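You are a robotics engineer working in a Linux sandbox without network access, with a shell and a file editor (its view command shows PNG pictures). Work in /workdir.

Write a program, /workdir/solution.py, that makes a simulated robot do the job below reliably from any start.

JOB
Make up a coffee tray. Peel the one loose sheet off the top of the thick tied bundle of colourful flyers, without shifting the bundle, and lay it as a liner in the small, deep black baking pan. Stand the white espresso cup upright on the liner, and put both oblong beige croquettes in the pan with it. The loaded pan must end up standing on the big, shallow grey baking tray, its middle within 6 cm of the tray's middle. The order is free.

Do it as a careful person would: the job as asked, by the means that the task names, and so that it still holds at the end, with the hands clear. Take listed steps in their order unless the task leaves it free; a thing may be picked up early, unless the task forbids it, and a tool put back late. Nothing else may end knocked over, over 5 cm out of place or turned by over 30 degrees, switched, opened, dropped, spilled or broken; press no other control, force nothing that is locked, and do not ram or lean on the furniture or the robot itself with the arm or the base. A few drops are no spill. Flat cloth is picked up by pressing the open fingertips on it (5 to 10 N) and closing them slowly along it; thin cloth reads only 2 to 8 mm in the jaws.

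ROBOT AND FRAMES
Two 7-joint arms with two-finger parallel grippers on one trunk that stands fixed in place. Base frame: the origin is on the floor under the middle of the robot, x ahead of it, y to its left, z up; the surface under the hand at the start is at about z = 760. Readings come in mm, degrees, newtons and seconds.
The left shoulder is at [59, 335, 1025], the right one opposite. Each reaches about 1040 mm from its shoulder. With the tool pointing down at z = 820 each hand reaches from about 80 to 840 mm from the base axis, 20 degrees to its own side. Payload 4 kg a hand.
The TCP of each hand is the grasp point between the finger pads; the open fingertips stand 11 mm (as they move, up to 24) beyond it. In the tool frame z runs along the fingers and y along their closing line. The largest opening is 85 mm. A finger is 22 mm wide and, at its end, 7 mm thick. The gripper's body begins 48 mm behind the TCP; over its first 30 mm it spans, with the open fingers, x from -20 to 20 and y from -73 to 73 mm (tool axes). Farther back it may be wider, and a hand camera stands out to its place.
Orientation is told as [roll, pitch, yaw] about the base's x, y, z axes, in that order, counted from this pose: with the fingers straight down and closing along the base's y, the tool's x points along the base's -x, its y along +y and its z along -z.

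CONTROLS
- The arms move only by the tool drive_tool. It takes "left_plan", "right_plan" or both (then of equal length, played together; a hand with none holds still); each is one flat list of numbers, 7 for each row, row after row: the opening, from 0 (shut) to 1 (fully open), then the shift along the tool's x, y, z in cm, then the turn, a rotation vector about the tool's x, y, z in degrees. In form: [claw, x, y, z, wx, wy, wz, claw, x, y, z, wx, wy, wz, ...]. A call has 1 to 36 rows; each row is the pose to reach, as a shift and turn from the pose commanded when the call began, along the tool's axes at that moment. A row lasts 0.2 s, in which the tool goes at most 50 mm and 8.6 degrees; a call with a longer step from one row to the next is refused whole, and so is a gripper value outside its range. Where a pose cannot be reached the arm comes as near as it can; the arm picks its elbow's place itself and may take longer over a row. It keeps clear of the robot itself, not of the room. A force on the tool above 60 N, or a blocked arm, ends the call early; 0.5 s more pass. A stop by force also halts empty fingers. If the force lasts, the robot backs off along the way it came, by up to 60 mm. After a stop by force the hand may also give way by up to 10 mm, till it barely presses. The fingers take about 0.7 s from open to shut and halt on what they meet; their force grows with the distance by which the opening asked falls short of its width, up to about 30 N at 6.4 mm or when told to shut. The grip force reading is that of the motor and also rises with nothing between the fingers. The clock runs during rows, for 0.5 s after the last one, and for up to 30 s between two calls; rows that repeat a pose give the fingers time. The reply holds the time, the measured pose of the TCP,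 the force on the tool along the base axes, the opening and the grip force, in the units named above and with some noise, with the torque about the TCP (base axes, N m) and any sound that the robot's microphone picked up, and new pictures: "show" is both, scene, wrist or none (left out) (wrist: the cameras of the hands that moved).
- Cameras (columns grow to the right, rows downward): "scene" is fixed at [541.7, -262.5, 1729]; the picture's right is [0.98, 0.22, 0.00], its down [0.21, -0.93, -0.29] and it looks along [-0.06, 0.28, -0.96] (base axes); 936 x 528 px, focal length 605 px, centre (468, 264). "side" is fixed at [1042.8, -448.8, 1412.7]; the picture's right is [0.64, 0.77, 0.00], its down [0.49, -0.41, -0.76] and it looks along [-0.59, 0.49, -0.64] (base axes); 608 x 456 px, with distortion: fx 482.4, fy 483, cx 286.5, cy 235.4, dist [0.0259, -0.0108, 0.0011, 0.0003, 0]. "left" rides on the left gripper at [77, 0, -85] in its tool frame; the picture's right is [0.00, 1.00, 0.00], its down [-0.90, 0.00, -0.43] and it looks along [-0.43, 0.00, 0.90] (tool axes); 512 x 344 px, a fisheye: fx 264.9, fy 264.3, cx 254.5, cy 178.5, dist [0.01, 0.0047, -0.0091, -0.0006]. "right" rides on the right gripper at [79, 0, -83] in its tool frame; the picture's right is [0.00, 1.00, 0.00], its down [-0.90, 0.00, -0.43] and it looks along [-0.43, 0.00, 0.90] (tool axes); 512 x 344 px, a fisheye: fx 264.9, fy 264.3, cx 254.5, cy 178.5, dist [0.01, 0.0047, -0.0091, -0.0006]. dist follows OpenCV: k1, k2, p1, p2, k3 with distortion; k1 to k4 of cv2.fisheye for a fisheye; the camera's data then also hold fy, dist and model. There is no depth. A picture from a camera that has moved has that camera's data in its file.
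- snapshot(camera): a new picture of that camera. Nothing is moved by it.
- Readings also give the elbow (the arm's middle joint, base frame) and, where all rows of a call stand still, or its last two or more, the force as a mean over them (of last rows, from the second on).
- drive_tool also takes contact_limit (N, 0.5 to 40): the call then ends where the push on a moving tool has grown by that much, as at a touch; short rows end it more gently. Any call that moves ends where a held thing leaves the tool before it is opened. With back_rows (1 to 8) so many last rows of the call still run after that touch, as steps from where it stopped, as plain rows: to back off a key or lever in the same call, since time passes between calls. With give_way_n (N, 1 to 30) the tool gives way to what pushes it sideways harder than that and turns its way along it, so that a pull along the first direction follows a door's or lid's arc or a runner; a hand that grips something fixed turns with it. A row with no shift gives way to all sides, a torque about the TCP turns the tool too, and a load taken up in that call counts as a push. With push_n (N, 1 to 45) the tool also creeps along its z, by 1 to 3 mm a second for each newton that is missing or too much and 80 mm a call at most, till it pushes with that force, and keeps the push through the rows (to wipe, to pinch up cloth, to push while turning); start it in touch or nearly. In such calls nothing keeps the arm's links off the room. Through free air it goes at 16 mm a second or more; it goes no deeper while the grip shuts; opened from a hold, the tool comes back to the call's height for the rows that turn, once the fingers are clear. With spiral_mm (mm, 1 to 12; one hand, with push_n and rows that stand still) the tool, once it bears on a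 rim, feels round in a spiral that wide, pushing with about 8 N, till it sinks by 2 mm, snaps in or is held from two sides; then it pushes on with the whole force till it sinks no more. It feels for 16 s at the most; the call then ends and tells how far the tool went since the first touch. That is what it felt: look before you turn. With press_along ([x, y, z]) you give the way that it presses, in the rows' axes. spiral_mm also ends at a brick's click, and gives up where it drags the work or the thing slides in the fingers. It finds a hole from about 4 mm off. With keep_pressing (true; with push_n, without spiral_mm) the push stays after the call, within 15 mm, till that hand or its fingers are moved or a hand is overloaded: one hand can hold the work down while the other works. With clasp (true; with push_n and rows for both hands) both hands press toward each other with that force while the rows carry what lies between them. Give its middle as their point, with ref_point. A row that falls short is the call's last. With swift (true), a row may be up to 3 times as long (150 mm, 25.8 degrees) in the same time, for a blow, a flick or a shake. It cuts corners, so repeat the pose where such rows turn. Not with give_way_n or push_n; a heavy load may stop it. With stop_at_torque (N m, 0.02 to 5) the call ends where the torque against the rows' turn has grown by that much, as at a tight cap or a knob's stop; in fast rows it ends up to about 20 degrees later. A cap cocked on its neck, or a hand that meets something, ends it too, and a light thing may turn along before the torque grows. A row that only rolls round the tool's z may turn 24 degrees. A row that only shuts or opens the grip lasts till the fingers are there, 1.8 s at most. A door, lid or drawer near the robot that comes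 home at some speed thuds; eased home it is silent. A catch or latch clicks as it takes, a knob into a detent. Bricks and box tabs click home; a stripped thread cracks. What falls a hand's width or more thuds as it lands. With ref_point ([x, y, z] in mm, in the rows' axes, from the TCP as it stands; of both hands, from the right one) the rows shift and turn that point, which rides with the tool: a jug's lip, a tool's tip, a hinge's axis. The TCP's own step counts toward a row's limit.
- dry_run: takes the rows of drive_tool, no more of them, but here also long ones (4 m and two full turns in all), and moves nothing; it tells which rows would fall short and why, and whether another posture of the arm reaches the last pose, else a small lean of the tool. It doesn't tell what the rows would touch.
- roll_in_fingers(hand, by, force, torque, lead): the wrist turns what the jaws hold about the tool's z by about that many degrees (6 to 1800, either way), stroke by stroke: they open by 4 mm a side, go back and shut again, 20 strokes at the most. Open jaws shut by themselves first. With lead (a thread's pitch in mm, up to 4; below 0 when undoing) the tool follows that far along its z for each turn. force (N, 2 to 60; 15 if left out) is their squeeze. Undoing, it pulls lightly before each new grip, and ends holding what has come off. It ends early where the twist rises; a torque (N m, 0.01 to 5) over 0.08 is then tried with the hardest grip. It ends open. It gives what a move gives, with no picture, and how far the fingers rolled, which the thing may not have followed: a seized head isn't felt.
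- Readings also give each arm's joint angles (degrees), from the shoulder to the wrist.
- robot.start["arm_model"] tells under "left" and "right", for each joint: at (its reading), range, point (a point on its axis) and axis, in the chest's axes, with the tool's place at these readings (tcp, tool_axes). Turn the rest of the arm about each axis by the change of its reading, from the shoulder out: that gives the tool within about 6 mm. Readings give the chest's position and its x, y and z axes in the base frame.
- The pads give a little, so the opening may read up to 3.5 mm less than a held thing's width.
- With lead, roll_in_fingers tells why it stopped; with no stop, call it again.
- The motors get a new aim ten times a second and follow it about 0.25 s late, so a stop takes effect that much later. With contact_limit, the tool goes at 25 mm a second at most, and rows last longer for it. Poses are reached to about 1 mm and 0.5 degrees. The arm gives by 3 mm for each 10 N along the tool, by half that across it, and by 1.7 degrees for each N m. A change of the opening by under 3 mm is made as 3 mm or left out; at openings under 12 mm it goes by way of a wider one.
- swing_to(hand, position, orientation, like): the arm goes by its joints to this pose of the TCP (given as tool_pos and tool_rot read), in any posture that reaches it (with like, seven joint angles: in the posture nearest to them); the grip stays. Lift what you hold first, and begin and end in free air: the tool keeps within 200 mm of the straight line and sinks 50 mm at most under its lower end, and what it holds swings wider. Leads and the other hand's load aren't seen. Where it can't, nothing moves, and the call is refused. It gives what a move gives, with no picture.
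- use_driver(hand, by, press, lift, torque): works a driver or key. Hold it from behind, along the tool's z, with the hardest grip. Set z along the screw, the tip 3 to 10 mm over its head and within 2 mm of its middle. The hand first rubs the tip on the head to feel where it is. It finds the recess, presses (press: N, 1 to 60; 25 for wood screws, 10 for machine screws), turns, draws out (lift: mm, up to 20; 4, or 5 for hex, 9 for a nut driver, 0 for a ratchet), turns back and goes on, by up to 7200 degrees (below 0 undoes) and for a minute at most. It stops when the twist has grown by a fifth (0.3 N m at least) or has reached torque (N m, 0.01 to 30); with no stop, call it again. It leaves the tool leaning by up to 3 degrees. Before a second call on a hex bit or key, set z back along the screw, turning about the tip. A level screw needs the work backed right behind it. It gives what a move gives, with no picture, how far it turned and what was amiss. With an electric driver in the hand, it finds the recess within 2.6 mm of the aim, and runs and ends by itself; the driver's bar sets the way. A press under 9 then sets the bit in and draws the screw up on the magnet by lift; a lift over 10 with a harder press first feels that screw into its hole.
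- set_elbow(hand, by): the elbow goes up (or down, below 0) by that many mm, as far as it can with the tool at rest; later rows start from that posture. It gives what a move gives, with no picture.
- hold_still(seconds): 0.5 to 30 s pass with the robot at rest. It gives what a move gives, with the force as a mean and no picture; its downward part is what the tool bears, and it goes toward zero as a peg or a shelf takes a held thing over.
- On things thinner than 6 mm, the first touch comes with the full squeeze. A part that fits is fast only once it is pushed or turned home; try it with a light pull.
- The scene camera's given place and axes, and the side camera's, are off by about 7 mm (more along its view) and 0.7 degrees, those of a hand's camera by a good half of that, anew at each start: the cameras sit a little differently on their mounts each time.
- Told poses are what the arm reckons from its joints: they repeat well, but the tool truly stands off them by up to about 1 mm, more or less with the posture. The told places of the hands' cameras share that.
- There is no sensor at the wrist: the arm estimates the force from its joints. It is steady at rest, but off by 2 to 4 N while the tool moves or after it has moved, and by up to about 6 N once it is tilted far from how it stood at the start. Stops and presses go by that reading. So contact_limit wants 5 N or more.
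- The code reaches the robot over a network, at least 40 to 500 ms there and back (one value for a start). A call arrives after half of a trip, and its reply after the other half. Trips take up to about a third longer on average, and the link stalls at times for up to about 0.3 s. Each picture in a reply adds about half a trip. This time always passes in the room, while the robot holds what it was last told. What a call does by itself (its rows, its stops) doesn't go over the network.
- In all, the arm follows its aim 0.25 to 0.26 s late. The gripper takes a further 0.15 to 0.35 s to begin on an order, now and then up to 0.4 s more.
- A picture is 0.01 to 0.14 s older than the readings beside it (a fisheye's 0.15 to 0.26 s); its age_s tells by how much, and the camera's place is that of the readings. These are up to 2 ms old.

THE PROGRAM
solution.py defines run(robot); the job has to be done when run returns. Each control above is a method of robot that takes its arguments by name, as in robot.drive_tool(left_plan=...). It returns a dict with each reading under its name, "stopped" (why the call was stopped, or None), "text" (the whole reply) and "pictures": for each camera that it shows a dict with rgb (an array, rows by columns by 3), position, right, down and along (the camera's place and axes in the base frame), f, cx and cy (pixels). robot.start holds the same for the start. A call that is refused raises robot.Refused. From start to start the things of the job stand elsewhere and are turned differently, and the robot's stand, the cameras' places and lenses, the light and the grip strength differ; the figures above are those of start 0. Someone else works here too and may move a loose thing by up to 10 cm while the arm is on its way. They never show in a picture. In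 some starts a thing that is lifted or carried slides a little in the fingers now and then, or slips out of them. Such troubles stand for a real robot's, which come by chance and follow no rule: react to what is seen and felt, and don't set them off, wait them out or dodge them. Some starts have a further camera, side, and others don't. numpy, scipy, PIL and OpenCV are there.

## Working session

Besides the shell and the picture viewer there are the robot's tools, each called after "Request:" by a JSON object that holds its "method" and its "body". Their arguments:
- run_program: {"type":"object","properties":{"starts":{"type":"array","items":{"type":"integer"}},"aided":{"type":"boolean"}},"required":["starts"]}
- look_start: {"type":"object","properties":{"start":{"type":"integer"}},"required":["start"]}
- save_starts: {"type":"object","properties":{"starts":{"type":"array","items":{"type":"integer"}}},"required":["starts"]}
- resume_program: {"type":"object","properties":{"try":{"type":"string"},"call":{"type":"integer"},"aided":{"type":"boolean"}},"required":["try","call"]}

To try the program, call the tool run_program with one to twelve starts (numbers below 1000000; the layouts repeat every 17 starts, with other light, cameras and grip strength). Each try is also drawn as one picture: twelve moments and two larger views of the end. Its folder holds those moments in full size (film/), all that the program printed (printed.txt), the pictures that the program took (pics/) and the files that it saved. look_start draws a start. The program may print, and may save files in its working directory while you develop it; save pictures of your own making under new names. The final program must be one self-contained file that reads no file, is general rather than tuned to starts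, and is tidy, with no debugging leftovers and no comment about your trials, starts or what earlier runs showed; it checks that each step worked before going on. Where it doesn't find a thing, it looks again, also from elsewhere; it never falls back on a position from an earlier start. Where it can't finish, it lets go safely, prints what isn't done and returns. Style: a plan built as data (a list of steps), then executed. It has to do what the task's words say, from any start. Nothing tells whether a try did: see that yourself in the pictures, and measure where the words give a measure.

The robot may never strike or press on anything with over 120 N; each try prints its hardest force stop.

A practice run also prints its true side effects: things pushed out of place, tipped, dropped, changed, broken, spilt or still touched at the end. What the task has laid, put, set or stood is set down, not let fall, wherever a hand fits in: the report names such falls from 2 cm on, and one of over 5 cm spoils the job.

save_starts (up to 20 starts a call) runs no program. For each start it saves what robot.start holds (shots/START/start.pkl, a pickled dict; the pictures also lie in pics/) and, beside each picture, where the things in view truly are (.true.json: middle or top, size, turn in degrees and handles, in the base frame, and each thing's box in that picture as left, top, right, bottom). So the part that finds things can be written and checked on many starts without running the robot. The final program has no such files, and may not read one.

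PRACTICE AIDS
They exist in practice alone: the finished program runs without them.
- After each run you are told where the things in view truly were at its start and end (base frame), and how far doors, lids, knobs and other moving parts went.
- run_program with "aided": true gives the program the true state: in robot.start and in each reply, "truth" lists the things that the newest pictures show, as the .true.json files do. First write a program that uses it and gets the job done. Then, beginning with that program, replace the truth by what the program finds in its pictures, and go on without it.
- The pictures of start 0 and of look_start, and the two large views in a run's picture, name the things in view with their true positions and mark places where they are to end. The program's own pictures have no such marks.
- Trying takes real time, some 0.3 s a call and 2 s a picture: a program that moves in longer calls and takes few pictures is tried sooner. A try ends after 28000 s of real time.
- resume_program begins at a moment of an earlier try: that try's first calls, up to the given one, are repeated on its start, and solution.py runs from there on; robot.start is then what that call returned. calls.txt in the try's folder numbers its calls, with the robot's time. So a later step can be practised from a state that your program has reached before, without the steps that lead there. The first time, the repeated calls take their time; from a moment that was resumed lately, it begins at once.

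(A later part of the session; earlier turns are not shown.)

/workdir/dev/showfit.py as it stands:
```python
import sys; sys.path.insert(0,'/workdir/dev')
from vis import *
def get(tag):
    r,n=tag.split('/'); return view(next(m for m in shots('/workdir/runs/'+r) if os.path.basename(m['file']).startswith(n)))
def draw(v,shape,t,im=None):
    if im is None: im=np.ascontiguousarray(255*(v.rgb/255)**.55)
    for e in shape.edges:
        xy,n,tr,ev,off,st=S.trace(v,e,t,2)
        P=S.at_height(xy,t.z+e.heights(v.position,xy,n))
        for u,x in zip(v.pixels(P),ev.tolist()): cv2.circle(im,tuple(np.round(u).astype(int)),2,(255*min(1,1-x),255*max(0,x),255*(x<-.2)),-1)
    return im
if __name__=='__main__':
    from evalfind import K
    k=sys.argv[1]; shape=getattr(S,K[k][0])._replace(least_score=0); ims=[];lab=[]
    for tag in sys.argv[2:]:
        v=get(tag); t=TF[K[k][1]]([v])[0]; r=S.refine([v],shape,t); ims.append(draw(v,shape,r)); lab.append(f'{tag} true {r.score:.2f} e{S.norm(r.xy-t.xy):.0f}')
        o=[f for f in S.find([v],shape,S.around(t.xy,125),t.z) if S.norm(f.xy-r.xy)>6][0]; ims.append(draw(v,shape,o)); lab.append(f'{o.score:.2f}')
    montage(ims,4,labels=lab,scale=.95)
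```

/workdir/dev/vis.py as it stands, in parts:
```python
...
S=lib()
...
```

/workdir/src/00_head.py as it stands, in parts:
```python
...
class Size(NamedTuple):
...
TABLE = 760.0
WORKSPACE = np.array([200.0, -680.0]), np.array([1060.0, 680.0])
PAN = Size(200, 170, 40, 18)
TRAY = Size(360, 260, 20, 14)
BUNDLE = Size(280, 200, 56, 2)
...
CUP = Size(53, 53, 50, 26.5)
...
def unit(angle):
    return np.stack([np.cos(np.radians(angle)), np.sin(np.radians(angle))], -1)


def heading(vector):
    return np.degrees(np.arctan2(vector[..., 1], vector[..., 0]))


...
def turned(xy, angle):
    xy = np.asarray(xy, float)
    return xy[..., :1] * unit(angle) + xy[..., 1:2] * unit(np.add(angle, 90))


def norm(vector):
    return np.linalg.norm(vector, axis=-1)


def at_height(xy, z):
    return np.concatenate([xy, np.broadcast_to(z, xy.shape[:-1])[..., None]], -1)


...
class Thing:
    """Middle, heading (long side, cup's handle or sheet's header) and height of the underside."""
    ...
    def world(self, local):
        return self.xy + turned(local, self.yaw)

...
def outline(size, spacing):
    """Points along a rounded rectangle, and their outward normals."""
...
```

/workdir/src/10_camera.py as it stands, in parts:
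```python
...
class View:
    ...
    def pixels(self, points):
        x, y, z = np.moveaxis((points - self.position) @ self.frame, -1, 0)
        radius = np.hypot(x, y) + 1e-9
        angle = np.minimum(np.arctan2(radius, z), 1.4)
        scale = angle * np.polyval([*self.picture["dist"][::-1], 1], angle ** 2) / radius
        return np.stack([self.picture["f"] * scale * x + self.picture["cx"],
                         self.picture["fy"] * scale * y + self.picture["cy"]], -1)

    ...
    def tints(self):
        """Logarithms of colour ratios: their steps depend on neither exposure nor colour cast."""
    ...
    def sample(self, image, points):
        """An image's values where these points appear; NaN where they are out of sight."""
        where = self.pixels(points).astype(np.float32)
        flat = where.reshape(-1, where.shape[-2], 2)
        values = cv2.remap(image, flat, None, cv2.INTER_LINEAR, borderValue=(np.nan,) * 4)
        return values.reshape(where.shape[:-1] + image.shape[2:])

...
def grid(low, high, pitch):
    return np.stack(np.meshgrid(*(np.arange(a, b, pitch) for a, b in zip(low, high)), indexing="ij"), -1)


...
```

View /workdir/dev/s.jpg

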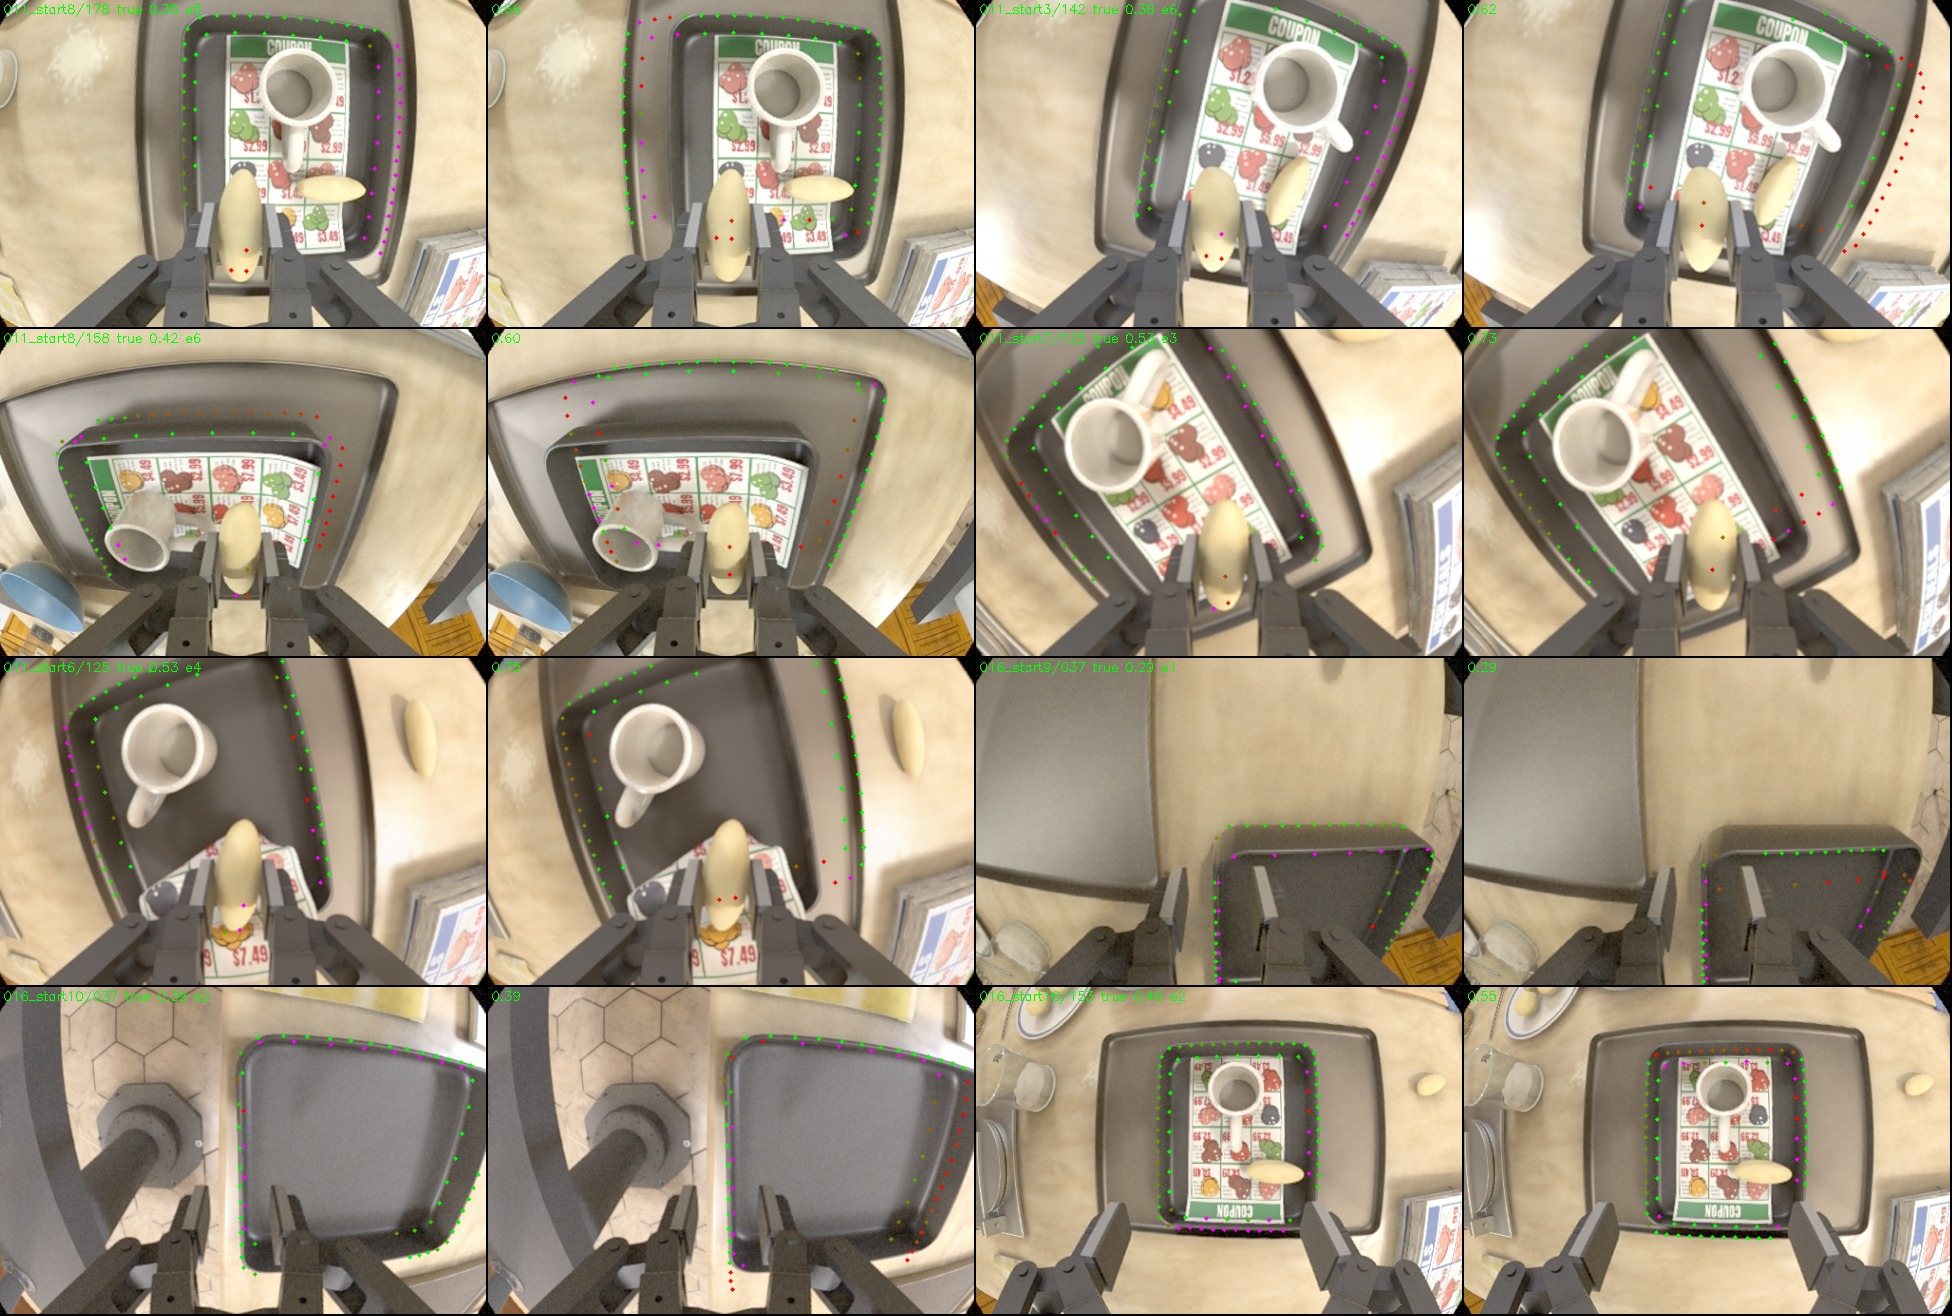

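```bash
cd /workdir && cat > src/20_find.py <<'E'


# ---------------------------------------------------------------- finding things by their edges

class Edge(NamedTuple):
    """Points on a thing at which a tint rises toward the inside, or runs along as a line."""
    points: np.ndarray
    normals: np.ndarray
    height: float
    tint: str
    contrast: float
    blur: float = 1.2
    is_line: bool = False
    slopes: tuple = (-np.inf, np.inf)   # it shows only to a camera this far outside it, per mm of height

    def shows_at(self, slope):
        return (slope > self.slopes[0]) & (slope <= self.slopes[1])


class Shape(NamedTuple):
    edges: list
    symmetry: float
    pitch: float        # of the first, coarse search
    least_score: float
    plainness: Callable = lambda views, thing: 1.0


def grid_lines(xs, ys):
    """Points and normals on the lines x = xs and y = ys, midway between their crossings."""
    across = list(product(xs, np.convolve(ys, (0.5, 0.5), "valid")))
    along = list(product(np.convolve(xs, (0.5, 0.5), "valid"), ys))
    return np.array(across + along), np.array([(1.0, 0.0)] * len(across) + [(0.0, 1.0)] * len(along))


def oval(length, width, count):
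    circle = unit(np.arange(count) * 360 / count)
    return circle * [length / 2, width / 2], unit(heading(circle / [length, width]))


def basin(size, spacing):
    """Dark walls: the rim of the far ones, the foot of the near ones, and the lighter floor between."""
    points, normals = outline(size, spacing)
    return [Edge(points - 2.4 * normals, normals, size.height, "light", -0.4, 2, slopes=(-np.inf, 0.05)),
            Edge(points[::2] - 2 * normals[::2], normals[::2], 5, "light", -0.4, 2.5, slopes=(0.05, np.inf)),
            Edge(points[::2] - 4.5 * normals[::2], normals[::2], 9, "light", 0.15, 2.5, slopes=(-np.inf, -0.15))]


def plain_beige(views, thing):
    """How evenly an oval is beige while its surroundings are not, unlike any pattern or round thing."""
    inner = np.vstack([oval(52, 17, 16)[0], oval(28, 5, 8)[0]])
    outer = np.vstack([oval(80, 42, 24)[0], oval(96, 58, 16)[0]])
    total = weight = 0.0
    for view in views:
        inside, outside = (view.sample(view.tints["beige"], at_height(thing.world(points), thing.z + 12))
                           for points in (inner, outer))
        if min(np.isfinite(inside).mean(), np.isfinite(outside).mean()) > 0.4:
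            trust = view.trust(np.array([*thing.xy, thing.z]))
            total += trust * max(np.nanmean(inside) - 1.5 * np.nanmean(outside), 0)
            weight += trust
    return total / max(weight, 0.1)


TOP_FLYER = Size(272, 190, 0, 0)
HEADER_POINTS, HEADER_NORMALS = outline(Size(18.5, 102, 0, 0), 9)
HANDLE_POINTS = np.array([(x, 0.0) for x in range(34, 58, 4)])

TRAY_SHAPE = Shape(basin(TRAY, 20), 180, 4, 0.3)
PAN_SHAPE = Shape(basin(PAN, 12), 180, 4, 0.3)
BUNDLE_SHAPE = Shape([Edge(*outline(TOP_FLYER, 14), BUNDLE.height, "white", 0.3, 1.5)], 180, 4, 0.3)
SHEET_SHAPE = Shape([Edge(HEADER_POINTS + [85.7, 0], HEADER_NORMALS, 0.5, "green", 0.3),
                     Edge(*grid_lines((71.5, 30, -12, -53.5, -95), (-51, -17.3, 17.3, 51)),
                          0.5, "green", 0.1, is_line=True)], 360, 2.5, 0.3)
CUP_SHAPE = Shape([Edge(*oval(49, 49, 24), CUP.height - 1, "white", 0.25, 1.7, is_line=True),
                   Edge(*oval(44, 44, 12), CUP.height - 1, "white", -0.25),
                   Edge(HANDLE_POINTS, unit(np.full(len(HANDLE_POINTS), 90)), CUP.height - 7,
                        "white", 0.25, 4.5, is_line=True)], 360, 2.5, 0.3)
CROQUETTE_SHAPE = Shape([Edge(*oval(63, 26, 28), 12, "beige", 0.4)], 180, 2.5, 0.3, plain_beige)


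def edge_maps(views, edge, plane, pitch):
    """For normals in 24 directions: how clearly the pictures show such an edge at each place."""
    normals = np.float32(unit(np.arange(0, 360, 15)))
    blur = max(0.8, edge.blur / pitch)
    total = weight = 0.0
    for view in views:
        tint = cv2.GaussianBlur(view.sample(view.tints[edge.tint], plane), (0, 0), blur)
        rise = np.array(np.gradient(tint * (-2.5 * blur / edge.contrast)))
        if edge.is_line:
            bend = np.array([*np.gradient(rise[0]), 2 * np.gradient(rise[1], axis=1)]) * (3 * blur)
            evidence = np.tensordot(normals[:, [0, 0, 1]] * normals[:, [0, 1, 1]] * np.float32([0.5, 1, 0.25]), bend, 1)
        else:
            evidence = np.tensordot(normals, rise, 1)
        rays = np.float32(view.position - plane)
        slope = np.tensordot(normals, rays[..., :2] / rays[..., 2:], (1, 2))
        trust = np.float32(view.trust(plane)) * np.isfinite(evidence[0])
        total += trust * edge.shows_at(slope) * np.tanh(np.nan_to_num(evidence))
        weight += trust
    return total / np.maximum(weight, 0.5)


def search(views, shape, window, z, count):
    """The places in a window at which a shape fits best, roughly."""
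    margin = int(max(norm(edge.points).max() for edge in shape.edges) / shape.pitch) + 2
    plane = grid(window[0] - margin * shape.pitch, window[1] + margin * shape.pitch, shape.pitch)
    rows, columns = np.array(plane.shape[:2]) - 2 * margin
    yaws = np.linspace(0, shape.symmetry, int(np.radians(shape.symmetry) * margin / 1.8), endpoint=False)
    scores = np.zeros((len(yaws), rows, columns), np.float32)
    for edge in shape.edges:
        maps = edge_maps(views, edge, at_height(plane, z + edge.height), shape.pitch)
        for score, yaw in zip(scores, yaws):
            cells = np.round(turned(edge.points, yaw) / shape.pitch).astype(int) + margin
            for (i, j), way in zip(cells, np.round((heading(edge.normals) + yaw) / 15).astype(int)):
                score += maps[way % 24, i:i + rows, j:j + columns]
    best = scores.max(0)
    peaks = np.argwhere((best == ndimage.maximum_filter(best, 7)) & (best > 0))
    peaks = peaks[np.argsort(-best[tuple(peaks.T)])[:count]]
    return [Thing(plane[i + margin, j + margin], yaws[scores[:, i, j].argmax()], z) for i, j in peaks]


def trace(view, edge, thing, reach):
    """For an edge's points in sight: how they move with the thing's x, y, z and yaw, how far the
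    picture is trusted, how well it shows the edge just there, and where and how well it does best."""
    points = at_height(thing.world(edge.points), thing.z + edge.height)
    normals = at_height(turned(edge.normals, thing.yaw), 0.0)
    rays = view.position - points
    slope = (rays * normals).sum(1) / rays[:, 2]
    effect = np.column_stack([normals[:, :2], -slope, np.radians((turned(edge.points, 90) * edge.normals).sum(1))])
    blur = max(edge.blur, norm(rays).mean() / 260)
    span = round(2 * (reach + 2 * blur))
    offsets = np.arange(-span, span + 1) / 2
    profiles = view.sample(view.tints[edge.tint], points[:, None] + offsets[:, None] * normals[:, None])
    seen = np.isfinite(profiles).all(1) & edge.shows_at(slope)
    order = 2 if edge.is_line else 1
    response = ndimage.gaussian_filter1d(profiles[seen] - profiles[seen, span, None], 2 * blur, order=order, mode="nearest")
    response *= -2.5 * (2 * blur) ** order / edge.contrast
    likely = np.maximum(response, 0) * np.maximum(1 - (offsets / (reach + blur)) ** 2, 0)
    peak = (likely / (likely.max(1, keepdims=True) + 1e-9)) ** 10 + 1e-9
    return (effect[seen], view.trust(points[seen]), np.tanh(response[:, span]),
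            peak @ offsets / peak.sum(1), np.tanh(likely.max(1)))


def refine(views, shape, thing):
    """Settle a shape on the edges nearby, and score it by how much of it shows."""
    floor = thing.z
    for reach in (5, 3, 2, 2):
        traces = [trace(view, edge, thing, reach) for view in views for edge in shape.edges]
        effect, trust, evidence, offsets, strength = map(np.concatenate, zip(*traces))
        stiffness, change = np.diag([0.1, 0.1, 0.5, 0.01]), np.zeros(4)
        for _ in range(5):
            weight = trust * strength ** 2 / (1 + (3 * (effect @ change - offsets) / reach) ** 2)
            change = np.linalg.solve(effect.T * weight @ effect + stiffness,
                                     effect.T @ (weight * offsets) + stiffness[2] * (floor - thing.z))
        thing = Thing(thing.xy + change[:2], thing.yaw + change[3], thing.z + change[2])
    enough = 0.4 * sum(len(edge.points) for edge in shape.edges)
    refine.dz = thing.z - floor
    return replace(thing, z=floor, score=trust @ evidence / max(trust.sum(), enough) * shape.plainness(views, thing))


def around(xy, reach):
    return xy - reach, xy + reach


def find(views, shape, window=WORKSPACE, z=TABLE, count=5):
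    """The things of this shape that the pictures show in a window, the clearest first."""
    found = []
    candidates = [refine(views, shape, thing) for thing in search(views, shape, window, z, count)]
    for thing in sorted(candidates, key=lambda t: -t.score):
        if thing.score >= shape.least_score and all(norm(thing.xy - other.xy) > 18 for other in found):
            found.append(thing)
    return found


def follow(views, shape, thing):
    """A thing that was seen before: where it was, unless it shows more clearly somewhere near."""
    stayed = refine(views, shape, thing)
    for rival in find(views, shape, around(thing.xy, 125), thing.z):
        if stayed.score < shape.least_score or rival.score > stayed.score + 0.18:
            return rival
    return stayed if stayed.score >= shape.least_score else None
E
python3 - <<'E'
p='/workdir/src/20_find.py'; s=open(p).read()
s=s.replace('''            bend = np.array([*np.gradient(rise[0]), 2 * np.gradient(rise[1], axis=1)]) * (3 * blur)
            evidence = np.tensordot(normals[:, [0, 0, 1]] * normals[:, [0, 1, 1]] * np.float32([0.5, 1, 0.25]), bend, 1)
''','''            bend = np.array([np.gradient(part) for part in rise]) * (1.5 * blur)
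            evidence = np.tensordot(normals[:, :, None] * normals[:, None], bend, 2)
''')
open(p,'w').write(s)
p='/workdir/dev/showfit.py'; s=open(p).read()
s=s.replace('''        xy,n,tr,ev,off,st=S.trace(v,e,t,2)
        P=S.at_height(xy,t.z+e.heights(v.position,xy,n))
        for u,x in zip(v.pixels(P),ev.tolist()): cv2''','''      for k in range(len(e.points)):
        ev=S.trace(v,e._replace(points=e.points[k:k+1],normals=e.normals[k:k+1]),t,2)[2]
        P=S.at_height(t.world(e.points[k:k+1]),t.z+e.height)
        for u,x in zip(v.pixels(P),ev.tolist()): cv2''')
open(p,'w').write(s)
E
export OMP_NUM_THREADS=1 OPENBLAS_NUM_THREADS=1; python3 dev/evalnear.py | cut -c1-230; python3 dev/evalfind.py tray pan | cut -c1-150
```

```text
bundle slide 30 score [0.44 0.54 0.66] err [4.4 5.6 6. ] yaw [1. 1.] false [0.42 0.59] 9 ['008_start1/057 s0.60 e5/1 x0.35', '011_start0/057 s0.58 e5/1 x0.33', '011_start0/067 s0.79 e5/1 x0.57']
cro hover 31 score [0.68 0.81 0.89] err [1.7 2.7 4.7] yaw [2. 2.] false [0.03 0.45] 0 []
cro inspect1 27 score [0.39 0.48 0.63] err [2.3 3.6 4.8] yaw [4. 6.] false [0.08 0.17] 0 []
cro inspect2 18 score [0.67 0.72 0.83] err [1.1 2.8 3.8] yaw [3. 4.] false [0.05 0.1 ] 0 []
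cro low 12 score [0.61 0.65 0.83] err [1.6 2.6 2.7] yaw [1. 3.] false [0.08 0.3 ] 0 []
cup hold_put_cro 30 score [0.08 0.94 0.97] err [1.7 3.4 3.8] yaw [1. 2.] false [0.46 0.64] 1 ['016_start13/169 s0.08 e1/0 x0.43']
cup hover 15 score [0.88 0.9  0.96] err [0.8 1.8 2.2] yaw [1. 2.] false [0.35 0.52] 0 []
cup inspect1 27 score [0.93 0.94 0.96] err [1.2 2.4 2.5] yaw [2. 3.] false [0.5 0.6] 0 []
cup inspect2 18 score [0.95 0.96 0.97] err [1.1 2.3 2.5] yaw [2. 2.] false [0.46 0.52] 0 []
cup low 6 score [0.82 0.85 0.92] err [0.9 1.5 2. ] yaw [1. 2.] false [0.5  0.58] 0 []
pan hold_put_cro 30 score [0.55 0.65 0.77] err [2.  3.3 7.6] yaw [1. 1.] false [0.63 0.83] 2 ['016_start13/195 s0.69 e5/0 x0.58', '016_start16/144 s0.58 e8/0 x0.54']
pan hold_sheet0 2 score [0.18 0.18 0.21] err [1.7 1.8 1.8] yaw [1. 1.] false [0.57 0.66] 2 ['016_start12/092 s0.23 e2/1 x0.66', '016_start16/091 s0.18 e2/0 x0.49']
pan hold_sheet1 11 score [0.78 0.83 0.91] err [1.9 2.5 4.5] yaw [0. 0.] false [0.53 0.63] 0 []
pan hold_stand_c 15 score [0.45 0.64 0.8 ] err [1.8 2.8 3.7] yaw [1. 1.] false [0.62 0.82] 0 []
pan hover 23 score [0.38 0.65 0.86] err [1.  1.6 2.5] yaw [1. 1.] false [0.45 0.61] 0 []
pan inspect1 45 score [0.59 0.68 0.75] err [1.5 2.7 3. ] yaw [0. 1.] false [0.59 0.68] 0 []
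pan inspect2 30 score [0.56 0.66 0.92] err [0.9 1.8 2.5] yaw [0. 1.] false [0.59 0.64] 0 []
pan low 13 score [0.33 0.7  0.91] err [1.2 1.8 2.2] yaw [1. 1.] false [0.58 0.86] 0 []
sheet inspect1 36 score [0.01 0.16 0.43] err [2.7 4.2 5. ] yaw [2. 4.] false [0.28 0.39] 5 ['011_start5/152 s0.41 e5/0 x0.27', '011_start6/089 s0.06 e2/3 x0.20', '011_start6/111 s0.02 e2/2 x0.14']
sheet inspect2 8 score [0.13 0.35 0.48] err [2.3 2.9 2.9] yaw [0. 1.] false [0.34 0.45] 1 ['016_start12/127 s0.13 e2/0 x0.29']
sheet slide 30 score [0.47 0.51 0.6 ] err [1.4 2.1 2.7] yaw [0. 0.] false [0.37 0.45] 0 []
tray hold_put_pan 19 score [0.38 0.41 0.45] err [2.3 2.9 4.2] yaw [0. 1.] false [0.53 0.68] 7 ['011_start5/042 s0.47 e3/0 x0.63', '011_start6/042 s0.53 e3/0 x0.65', '016_start10/044 s0.47 e4/0 x0.64']
tray inspect1 45 score [0.96 0.97 0.97] err [1.1 1.7 2. ] yaw [0. 0.] false [0.67 0.75] 0 []
tray inspect2 30 score [0.97 0.97 0.98] err [1.2 1.6 2. ] yaw [0. 0.] false [0.7  0.77] 0 []
1 tray 0.80 e0.7/0 (x0.39@788,98) 1.6s | pan 0.84 e0.9/0 (x0.39@816,19) 1.0s
0 tray 0.81 e1.2/0 (x0.44@723,137) | pan 0.86 e0.4/0 (x0.40@459,151)
2 tray 0.78 e1.8/0 (x0.55@850,48) | pan 0.88 e1.7/-0 (x0.35@475,353)
3 tray 0.81 e1.9/0 (x0.52@810,-1) | pan 0.88 e0.3/-1 (x0.39@813,-29)
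5 tray 0.76 e1.7/0 (x0.50@765,51) | pan 0.84 e0.7/0 (x0.46@327,-27)
7 tray 0.77 e1.4/0 (x0.39@787,100) | pan 0.91 e1.2/-0 (x0.37@563,247)
8 tray 0.68 e1.9/0 (x0.39@716,48) | pan 0.83 e2.6/0 (x0.38@799,3)
10 tray 0.80 e0.7/-0 (x0.47@791,-1) | pan 0.85 e1.7/0 (x0.41@814,-30)
11 tray 0.84 e1.3/0 (x0.39@789,99) | pan 0.82 e1.0/0 (x0.38@814,20)
12 tray 0.87 e1.0/0 (x0.45@737,-0) | pan 0.81 e1.6/-0 (x0.57@344,155)
13 tray 0.75 e1.1/-0 (x0.37@761,47) | pan 0.86 e0.4/-0 (x0.46@610,-458)
14 tray 0.89 e0.7/0 (x0.44@737,-0) | pan 0.90 e1.3/0 (x0.45@752,-42)
15 tray 0.79 e1.1/0 (x0.42@739,150) | pan 0.85 e0.4/1 (x0.38@517,410)
16 tray 0.87 e0.4/0 (x0.47@705,9) | pan 0.88 e1.6/-0 (x0.43@736,-41)
4 tray 0.82 e2.0/-0 (x0.53@809,-2) | pan 0.82 e0.4/0 (x0.53@724,-485)
6 tray 0.77 e1.3/-0 (x0.53@766,49) | pan 0.89 e0.7/-0 (x0.42@534,270)
9 tray 0.85 e0.9/0 (x0.52@707,136) | pan 0.89 e1.1/0 (x0.42@737,24)
```

```bash
cd /workdir; ls; wc -l src/* dev/*.py dev/*.sh; cat src/00_head.py; cat src/10_camera.py
```

```text
__pycache__
dev
pics
runs
shots
solution.py
src
start0
  163 src/00_head.py
  127 src/10_camera.py
  179 src/20_find.py
  175 src/30_arm.py
  256 src/40_plan.py
  265 src/50_job.py
   18 dev/calib.py
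   12 dev/data.py
   24 dev/evalfind.py
   41 dev/evalnear.py
   50 dev/lib0.py
   86 dev/lib1.py
    9 dev/mont.py
   11 dev/offline.py
   29 dev/plancheck.py
   13 dev/sheet.py
   19 dev/showfit.py
   47 dev/tail.py
   17 dev/truth.py
   29 dev/truthfind.py
   37 dev/vis.py
    9 dev/build.sh
    6 dev/exp.sh
    3 dev/show.sh
 1625 total
"""Make up a coffee tray.

The pan goes onto the tray first, while it is empty. The loose sheet is then slid over the
bundle's edge, taken by its faces, peeled off and trailed into the pan. The cup and the two
croquettes follow. Everything is found with the hand cameras, looked at again just before it
is gripped, and checked after it has been set down.

Lengths are in mm and angles in degrees, in the base frame. A pose of a hand is
[x, y, z, yaw, lean x, lean y]: the TCP, the turn about the fingers (not wrapped, so that it
follows the last joint) and the way in which the fingers lean off straight down.
"""
from dataclasses import dataclass, replace
from functools import cached_property
from itertools import combinations, product
from typing import Callable, NamedTuple

import cv2
import numpy as np
from scipy import ndimage
from scipy.optimize import least_squares, minimize
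from scipy.spatial.transform import Rotation


# ---------------------------------------------------------------- sizes

class Size(NamedTuple):
    length: float
    width: float
    height: float
    corner: float


TABLE = 760.0
WORKSPACE = np.array([200.0, -680.0]), np.array([1060.0, 680.0])
PAN = Size(200, 170, 40, 18)
TRAY = Size(360, 260, 20, 14)
BUNDLE = Size(280, 200, 56, 2)
SHEET = Size(200, 110, 1, 0)
CUP = Size(53, 53, 50, 26.5)
CROQUETTE = Size(65, 26, 25, 12)
HANDLE_REACH = 65.0     # from the cup's axis to the end of its handle
METAL = 3.6             # wall and floor of the pan and the tray
OVERHANG = 37.0         # of the sheet, beyond the bundle's edge, when it is taken
BITE = 22.0             # how far the fingers reach onto the sheet

FULL_OPENING = 85.0
UPPER_ARM, FOREARM, WRIST_TO_TCP = 421.0, 314.0, 309.0
REACH = 722.0           # from shoulder to wrist, with some bend left in the elbow
CAMERA_ON_TOOL = np.array([78.0, 0.0, -84.0])
DOWN = np.diag([-1.0, 1.0, -1.0])
HOVER = 105.0           # above a grasp, for the last look
TRAVEL_HEIGHT = TABLE + 175


class Setback(Exception):
    """Something did not go as intended; the step may be tried again."""


# ---------------------------------------------------------------- geometry

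def unit(angle):
    return np.stack([np.cos(np.radians(angle)), np.sin(np.radians(angle))], -1)


def heading(vector):
    return np.degrees(np.arctan2(vector[..., 1], vector[..., 0]))


def wrap(angle, period=360):
    return (angle + period / 2) % period - period / 2


def turned(xy, angle):
    xy = np.asarray(xy, float)
    return xy[..., :1] * unit(angle) + xy[..., 1:2] * unit(np.add(angle, 90))


def norm(vector):
    return np.linalg.norm(vector, axis=-1)


def at_height(xy, z):
    return np.concatenate([xy, np.broadcast_to(z, xy.shape[:-1])[..., None]], -1)


@dataclass(frozen=True)
class Thing:
    """Middle, heading (long side, cup's handle or sheet's header) and height of the underside."""
    xy: np.ndarray
    yaw: float
    z: float = TABLE
    score: float = 0.0

    def world(self, local):
        return self.xy + turned(local, self.yaw)

    def local(self, xy):
        return turned(xy - self.xy, -self.yaw)

    def outside(self, xy, size):
        """Signed distance of points from this thing's outline."""
        gap = np.abs(self.local(xy)) - np.array(size[:2]) / 2 + size.corner
        return norm(np.maximum(gap, 0)) + np.minimum(gap.max(-1), 0) - size.corner


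def outline(size, spacing):
    """Points along a rounded rectangle, and their outward normals."""
    half = np.array(size[:2]) / 2 - size.corner
    points, normals = [], []
    for side in range(4):
        angle = 90 * side
        out, along = half[side % 2], half[1 - side % 2]
        count = round(2 * along / spacing)
        for k in range(count):
            points.append(turned([out + size.corner, along * (2 * (k + 0.5) / count - 1)], angle))
            normals.append(unit(angle))
        count = round(np.pi / 2 * size.corner / spacing)
        for k in range(count):
            normals.append(unit(angle + 90 * (k + 0.5) / count))
            points.append(turned([out, along], angle) + size.corner * normals[-1])
    return np.array(points), np.array(normals)


def axes(pose):
    """The tool's axes as the columns of a matrix, for one pose or for rows of poses."""
    zero = np.zeros_like(pose[..., 3])
    lean = Rotation.from_rotvec(np.stack([pose[..., 5], -pose[..., 4], zero], -1), degrees=True)
    spin = Rotation.from_rotvec(np.stack([zero, zero, pose[..., 3]], -1), degrees=True)
    return (lean * spin).as_matrix() @ DOWN


def placed(points, poses):
    """Points given in the tool's frame, in the room."""
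    return poses[..., None, :3] + points @ np.swapaxes(axes(poses), -1, -2)


def pose_with(point, on_tool, yaw, lean=(0, 0)):
    """The pose that brings a point given in the tool's frame to a point in the room."""
    pose = np.array([*point, yaw, *lean], float)
    pose[:3] -= axes(pose) @ on_tool
    return pose


def finger_length(opening):
    """How far the fingertips stand beyond the TCP; they swing on links 57.5 mm long."""
    return np.sqrt(57.5 ** 2 - (opening / 2 - 5.7) ** 2) - 33.0


def tips_at(xy, z, yaw, lean=(0, 0), opening=0.0):
    return pose_with([*xy, z], [0, 0, finger_length(opening)], yaw, lean)


def raised(pose, height):
    return pose + np.array([0, 0, height, 0, 0, 0])


def carried(pose, start, goal, turn):
    """The pose after a thing held in it has gone from start to goal and turned about its middle."""
    xy = goal + turned(pose[:2] - start, turn)
    lean = turned(pose[4:], turn)
    yaw = np.asarray(pose[3] + turn)[..., None]
    return np.concatenate([at_height(xy, pose[2]), yaw, lean], -1)



# ---------------------------------------------------------------- pictures

def hand_parts(opening):
    """Convex pieces that cover the fingers, their links and the gripper's body, in the tool's frame."""
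    half, tip = opening / 2, finger_length(opening)
    pieces = [[(11, half, tip), (11, half + 7, tip), (11, half, tip - 40), (11, half + 9, tip - 40)],
              [(19, half - 1, tip - 36), (13, half + 18, tip - 35), (13, half + 32, tip - 46),
               (19, 6, -66), (14, half / 2 + 50, -60)],
              [(22, 0, -52), (22, 60, -52), (38, 0, -72), (38, 60, -72)]]
    return [np.array([(x * front, y * side, z) for x, y, z in piece for front in (-1, 1)], float)
            for piece in pieces for side in (-1, 1)]


class View:
    """A picture from a hand camera, and the way from points in the room to its pixels."""

    def __init__(self, picture, arm):
        self.picture, self.arm = picture, arm
        self.pose, self.opening = arm.pose, arm.width
        self.rgb = picture["rgb"].astype(np.float32)
        self.correct(arm.camera_error)

    def correct(self, error):
        """Shift (mm) and turn (degrees) the camera, along and about its own axes, from its told place."""
        told = np.array([self.picture[key] for key in ("right", "down", "along")]).T
        self.position = self.picture["position"] + told @ error[:3]
        self.frame = told @ Rotation.from_rotvec(error[3:], degrees=True).as_matrix()

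    def pixels(self, points):
        x, y, z = np.moveaxis((points - self.position) @ self.frame, -1, 0)
        radius = np.hypot(x, y) + 1e-9
        angle = np.minimum(np.arctan2(radius, z), 1.4)
        scale = angle * np.polyval([*self.picture["dist"][::-1], 1], angle ** 2) / radius
        return np.stack([self.picture["f"] * scale * x + self.picture["cx"],
                         self.picture["fy"] * scale * y + self.picture["cy"]], -1)

    @cached_property
    def clear(self):
        """The pixels that show the room, rather than the hand or the lens's rim."""
        rows, columns = np.indices(self.rgb.shape[:2])
        hand = np.zeros(rows.shape, np.uint8)
        for part in hand_parts(self.opening):
            edges = np.concatenate([np.linspace(a, b, 5) for a, b in combinations(part, 2)])
            cv2.fillConvexPoly(hand, cv2.convexHull(self.pixels(placed(edges, self.pose)).astype(np.int32)), 1)
        angle = np.hypot(columns - self.picture["cx"], rows - self.picture["cy"]) / self.picture["f"]
        return (cv2.distanceTransform(1 - hand, cv2.DIST_L2, 3) > 7) & (angle < 1.02)

    @cached_property
    def tints(self):
        """Logarithms of colour ratios: their steps depend on neither exposure nor colour cast."""
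        logs = np.log(cv2.GaussianBlur(self.rgb, (0, 0), 0.7) + 12)
        logs[~self.clear] = np.nan
        red, green, blue = cv2.split(logs)
        yellow = green - 0.6 * red - 0.4 * blue
        beige = (np.interp(yellow - np.nanmedian(yellow), (0.015, 0.065, 0.15, 0.2), (0, 1, 1, 0))
                 * np.interp(green - blue, (0.1, 0.25, 0.58, 0.7), (0, 1, 1, 0))
                 * np.interp(red - green, (-0.05, 0.0), (0, 1)))
        return {"light": 0.3 * red + 0.5 * green + 0.2 * blue, "white": blue, "green": green - red,
                "blue": blue - red, "beige": np.float32(beige)}

    def trust(self, points):
        """How much this picture counts for things at these points: most if near and seen from above."""
        rays = self.position - points
        steepness = rays[..., 2] / norm(rays)
        return np.clip((steepness - 0.55) / 0.3, 0, 1) * np.minimum(350 / norm(rays), 2)

    def sample(self, image, points):
        """An image's values where these points appear; NaN where they are out of sight."""
        where = self.pixels(points).astype(np.float32)
        flat = where.reshape(-1, where.shape[-2], 2)
        values = cv2.remap(image, flat, None, cv2.INTER_LINEAR, borderValue=(np.nan,) * 4)
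        return values.reshape(where.shape[:-1] + image.shape[2:])

    def error_effect(self, points):
        """How each part of a camera error shifts the places on a level where these points are seen."""
        rays = points - self.position
        levers = np.eye(3)[:2] - (rays[:, :2] / rays[:, 2:])[:, :, None] * [0, 0, 1]
        return np.concatenate([levers @ self.frame, np.radians(np.cross(rays[:, None], levers) @ self.frame)], -1)


def grid(low, high, pitch):
    return np.stack(np.meshgrid(*(np.arange(a, b, pitch) for a, b in zip(low, high)), indexing="ij"), -1)


def grain(view, table):
    """The fine pattern of the table top as seen from above, and where the picture shows it well."""
    light = view.sample(view.tints["light"], table)
    sharp = np.isfinite(light) & (norm(table - view.position) < 1.5 * (view.position[2] - TABLE))
    light = np.nan_to_num(light, nan=np.nanmedian(light))
    pattern = cv2.GaussianBlur(light, (0, 0), 1.2) - cv2.GaussianBlur(light, (0, 0), 5)
    return (128 + 127 * np.tanh(pattern / 0.04)).astype(np.uint8), ndimage.minimum_filter(sharp, 31)


def calibrate(views):
    """Find how the hand cameras sit on their mounts: the table has to look alike in all pictures."""
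    arms = list(dict.fromkeys(view.arm for view in views))
    table = at_height(grid(*WORKSPACE, 1.5), TABLE)
    spots = np.argwhere(np.ones(np.array(table.shape[:2]) // 14)) * 14
    for slack in (3.0, 0.6):
        effects, shifts = [], []
        for (one, first), (two, second) in combinations([(view, grain(view, table)) for view in views], 2):
            shared = spots[(first[1] & second[1])[tuple(spots.T)]]
            if len(shared) < 10:
                continue
            start = shared[:, ::-1].astype(np.float32)
            end, found, mismatch = cv2.calcOpticalFlowPyrLK(first[0], second[0], start, None, winSize=(31, 31), maxLevel=2)
            good = (found.ravel() > 0) & (mismatch.ravel() < 25)
            effect = np.zeros((good.sum(), 2, len(arms), 6))
            effect[:, :, arms.index(two.arm)] += two.error_effect(table[tuple(shared[good].T)])
            effect[:, :, arms.index(one.arm)] -= one.error_effect(table[tuple(shared[good].T)])
            effects.append(effect.reshape(-1, 6 * len(arms)))
            shifts.append(1.5 * (end - start)[good, ::-1].ravel())
        effect, shift = np.vstack(effects), np.concatenate(shifts)
        known = np.concatenate([arm.camera_error for arm in arms])
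        change = np.zeros_like(known)
        stiffness = np.tile([1 / 4, 1 / 4, 1 / 5, 1 / 0.4, 1 / 0.4, 1 / 0.4], len(arms)) * 3
        for scale in np.geomspace(3 * slack, slack, 20):
            weight = 1 / (1 + ((effect @ change + shift) / scale) ** 2)
            change = np.linalg.lstsq(np.vstack([effect * weight[:, None], np.diag(stiffness)]),
                                     -np.concatenate([shift * weight, stiffness * known]))[0]
        calibrate.info = (len(shift), (weight > .5).sum())
        for arm, error in zip(arms, (known + change).reshape(-1, 6)):
            arm.camera_error = error
        for view in views:
            view.correct(view.arm.camera_error)
```

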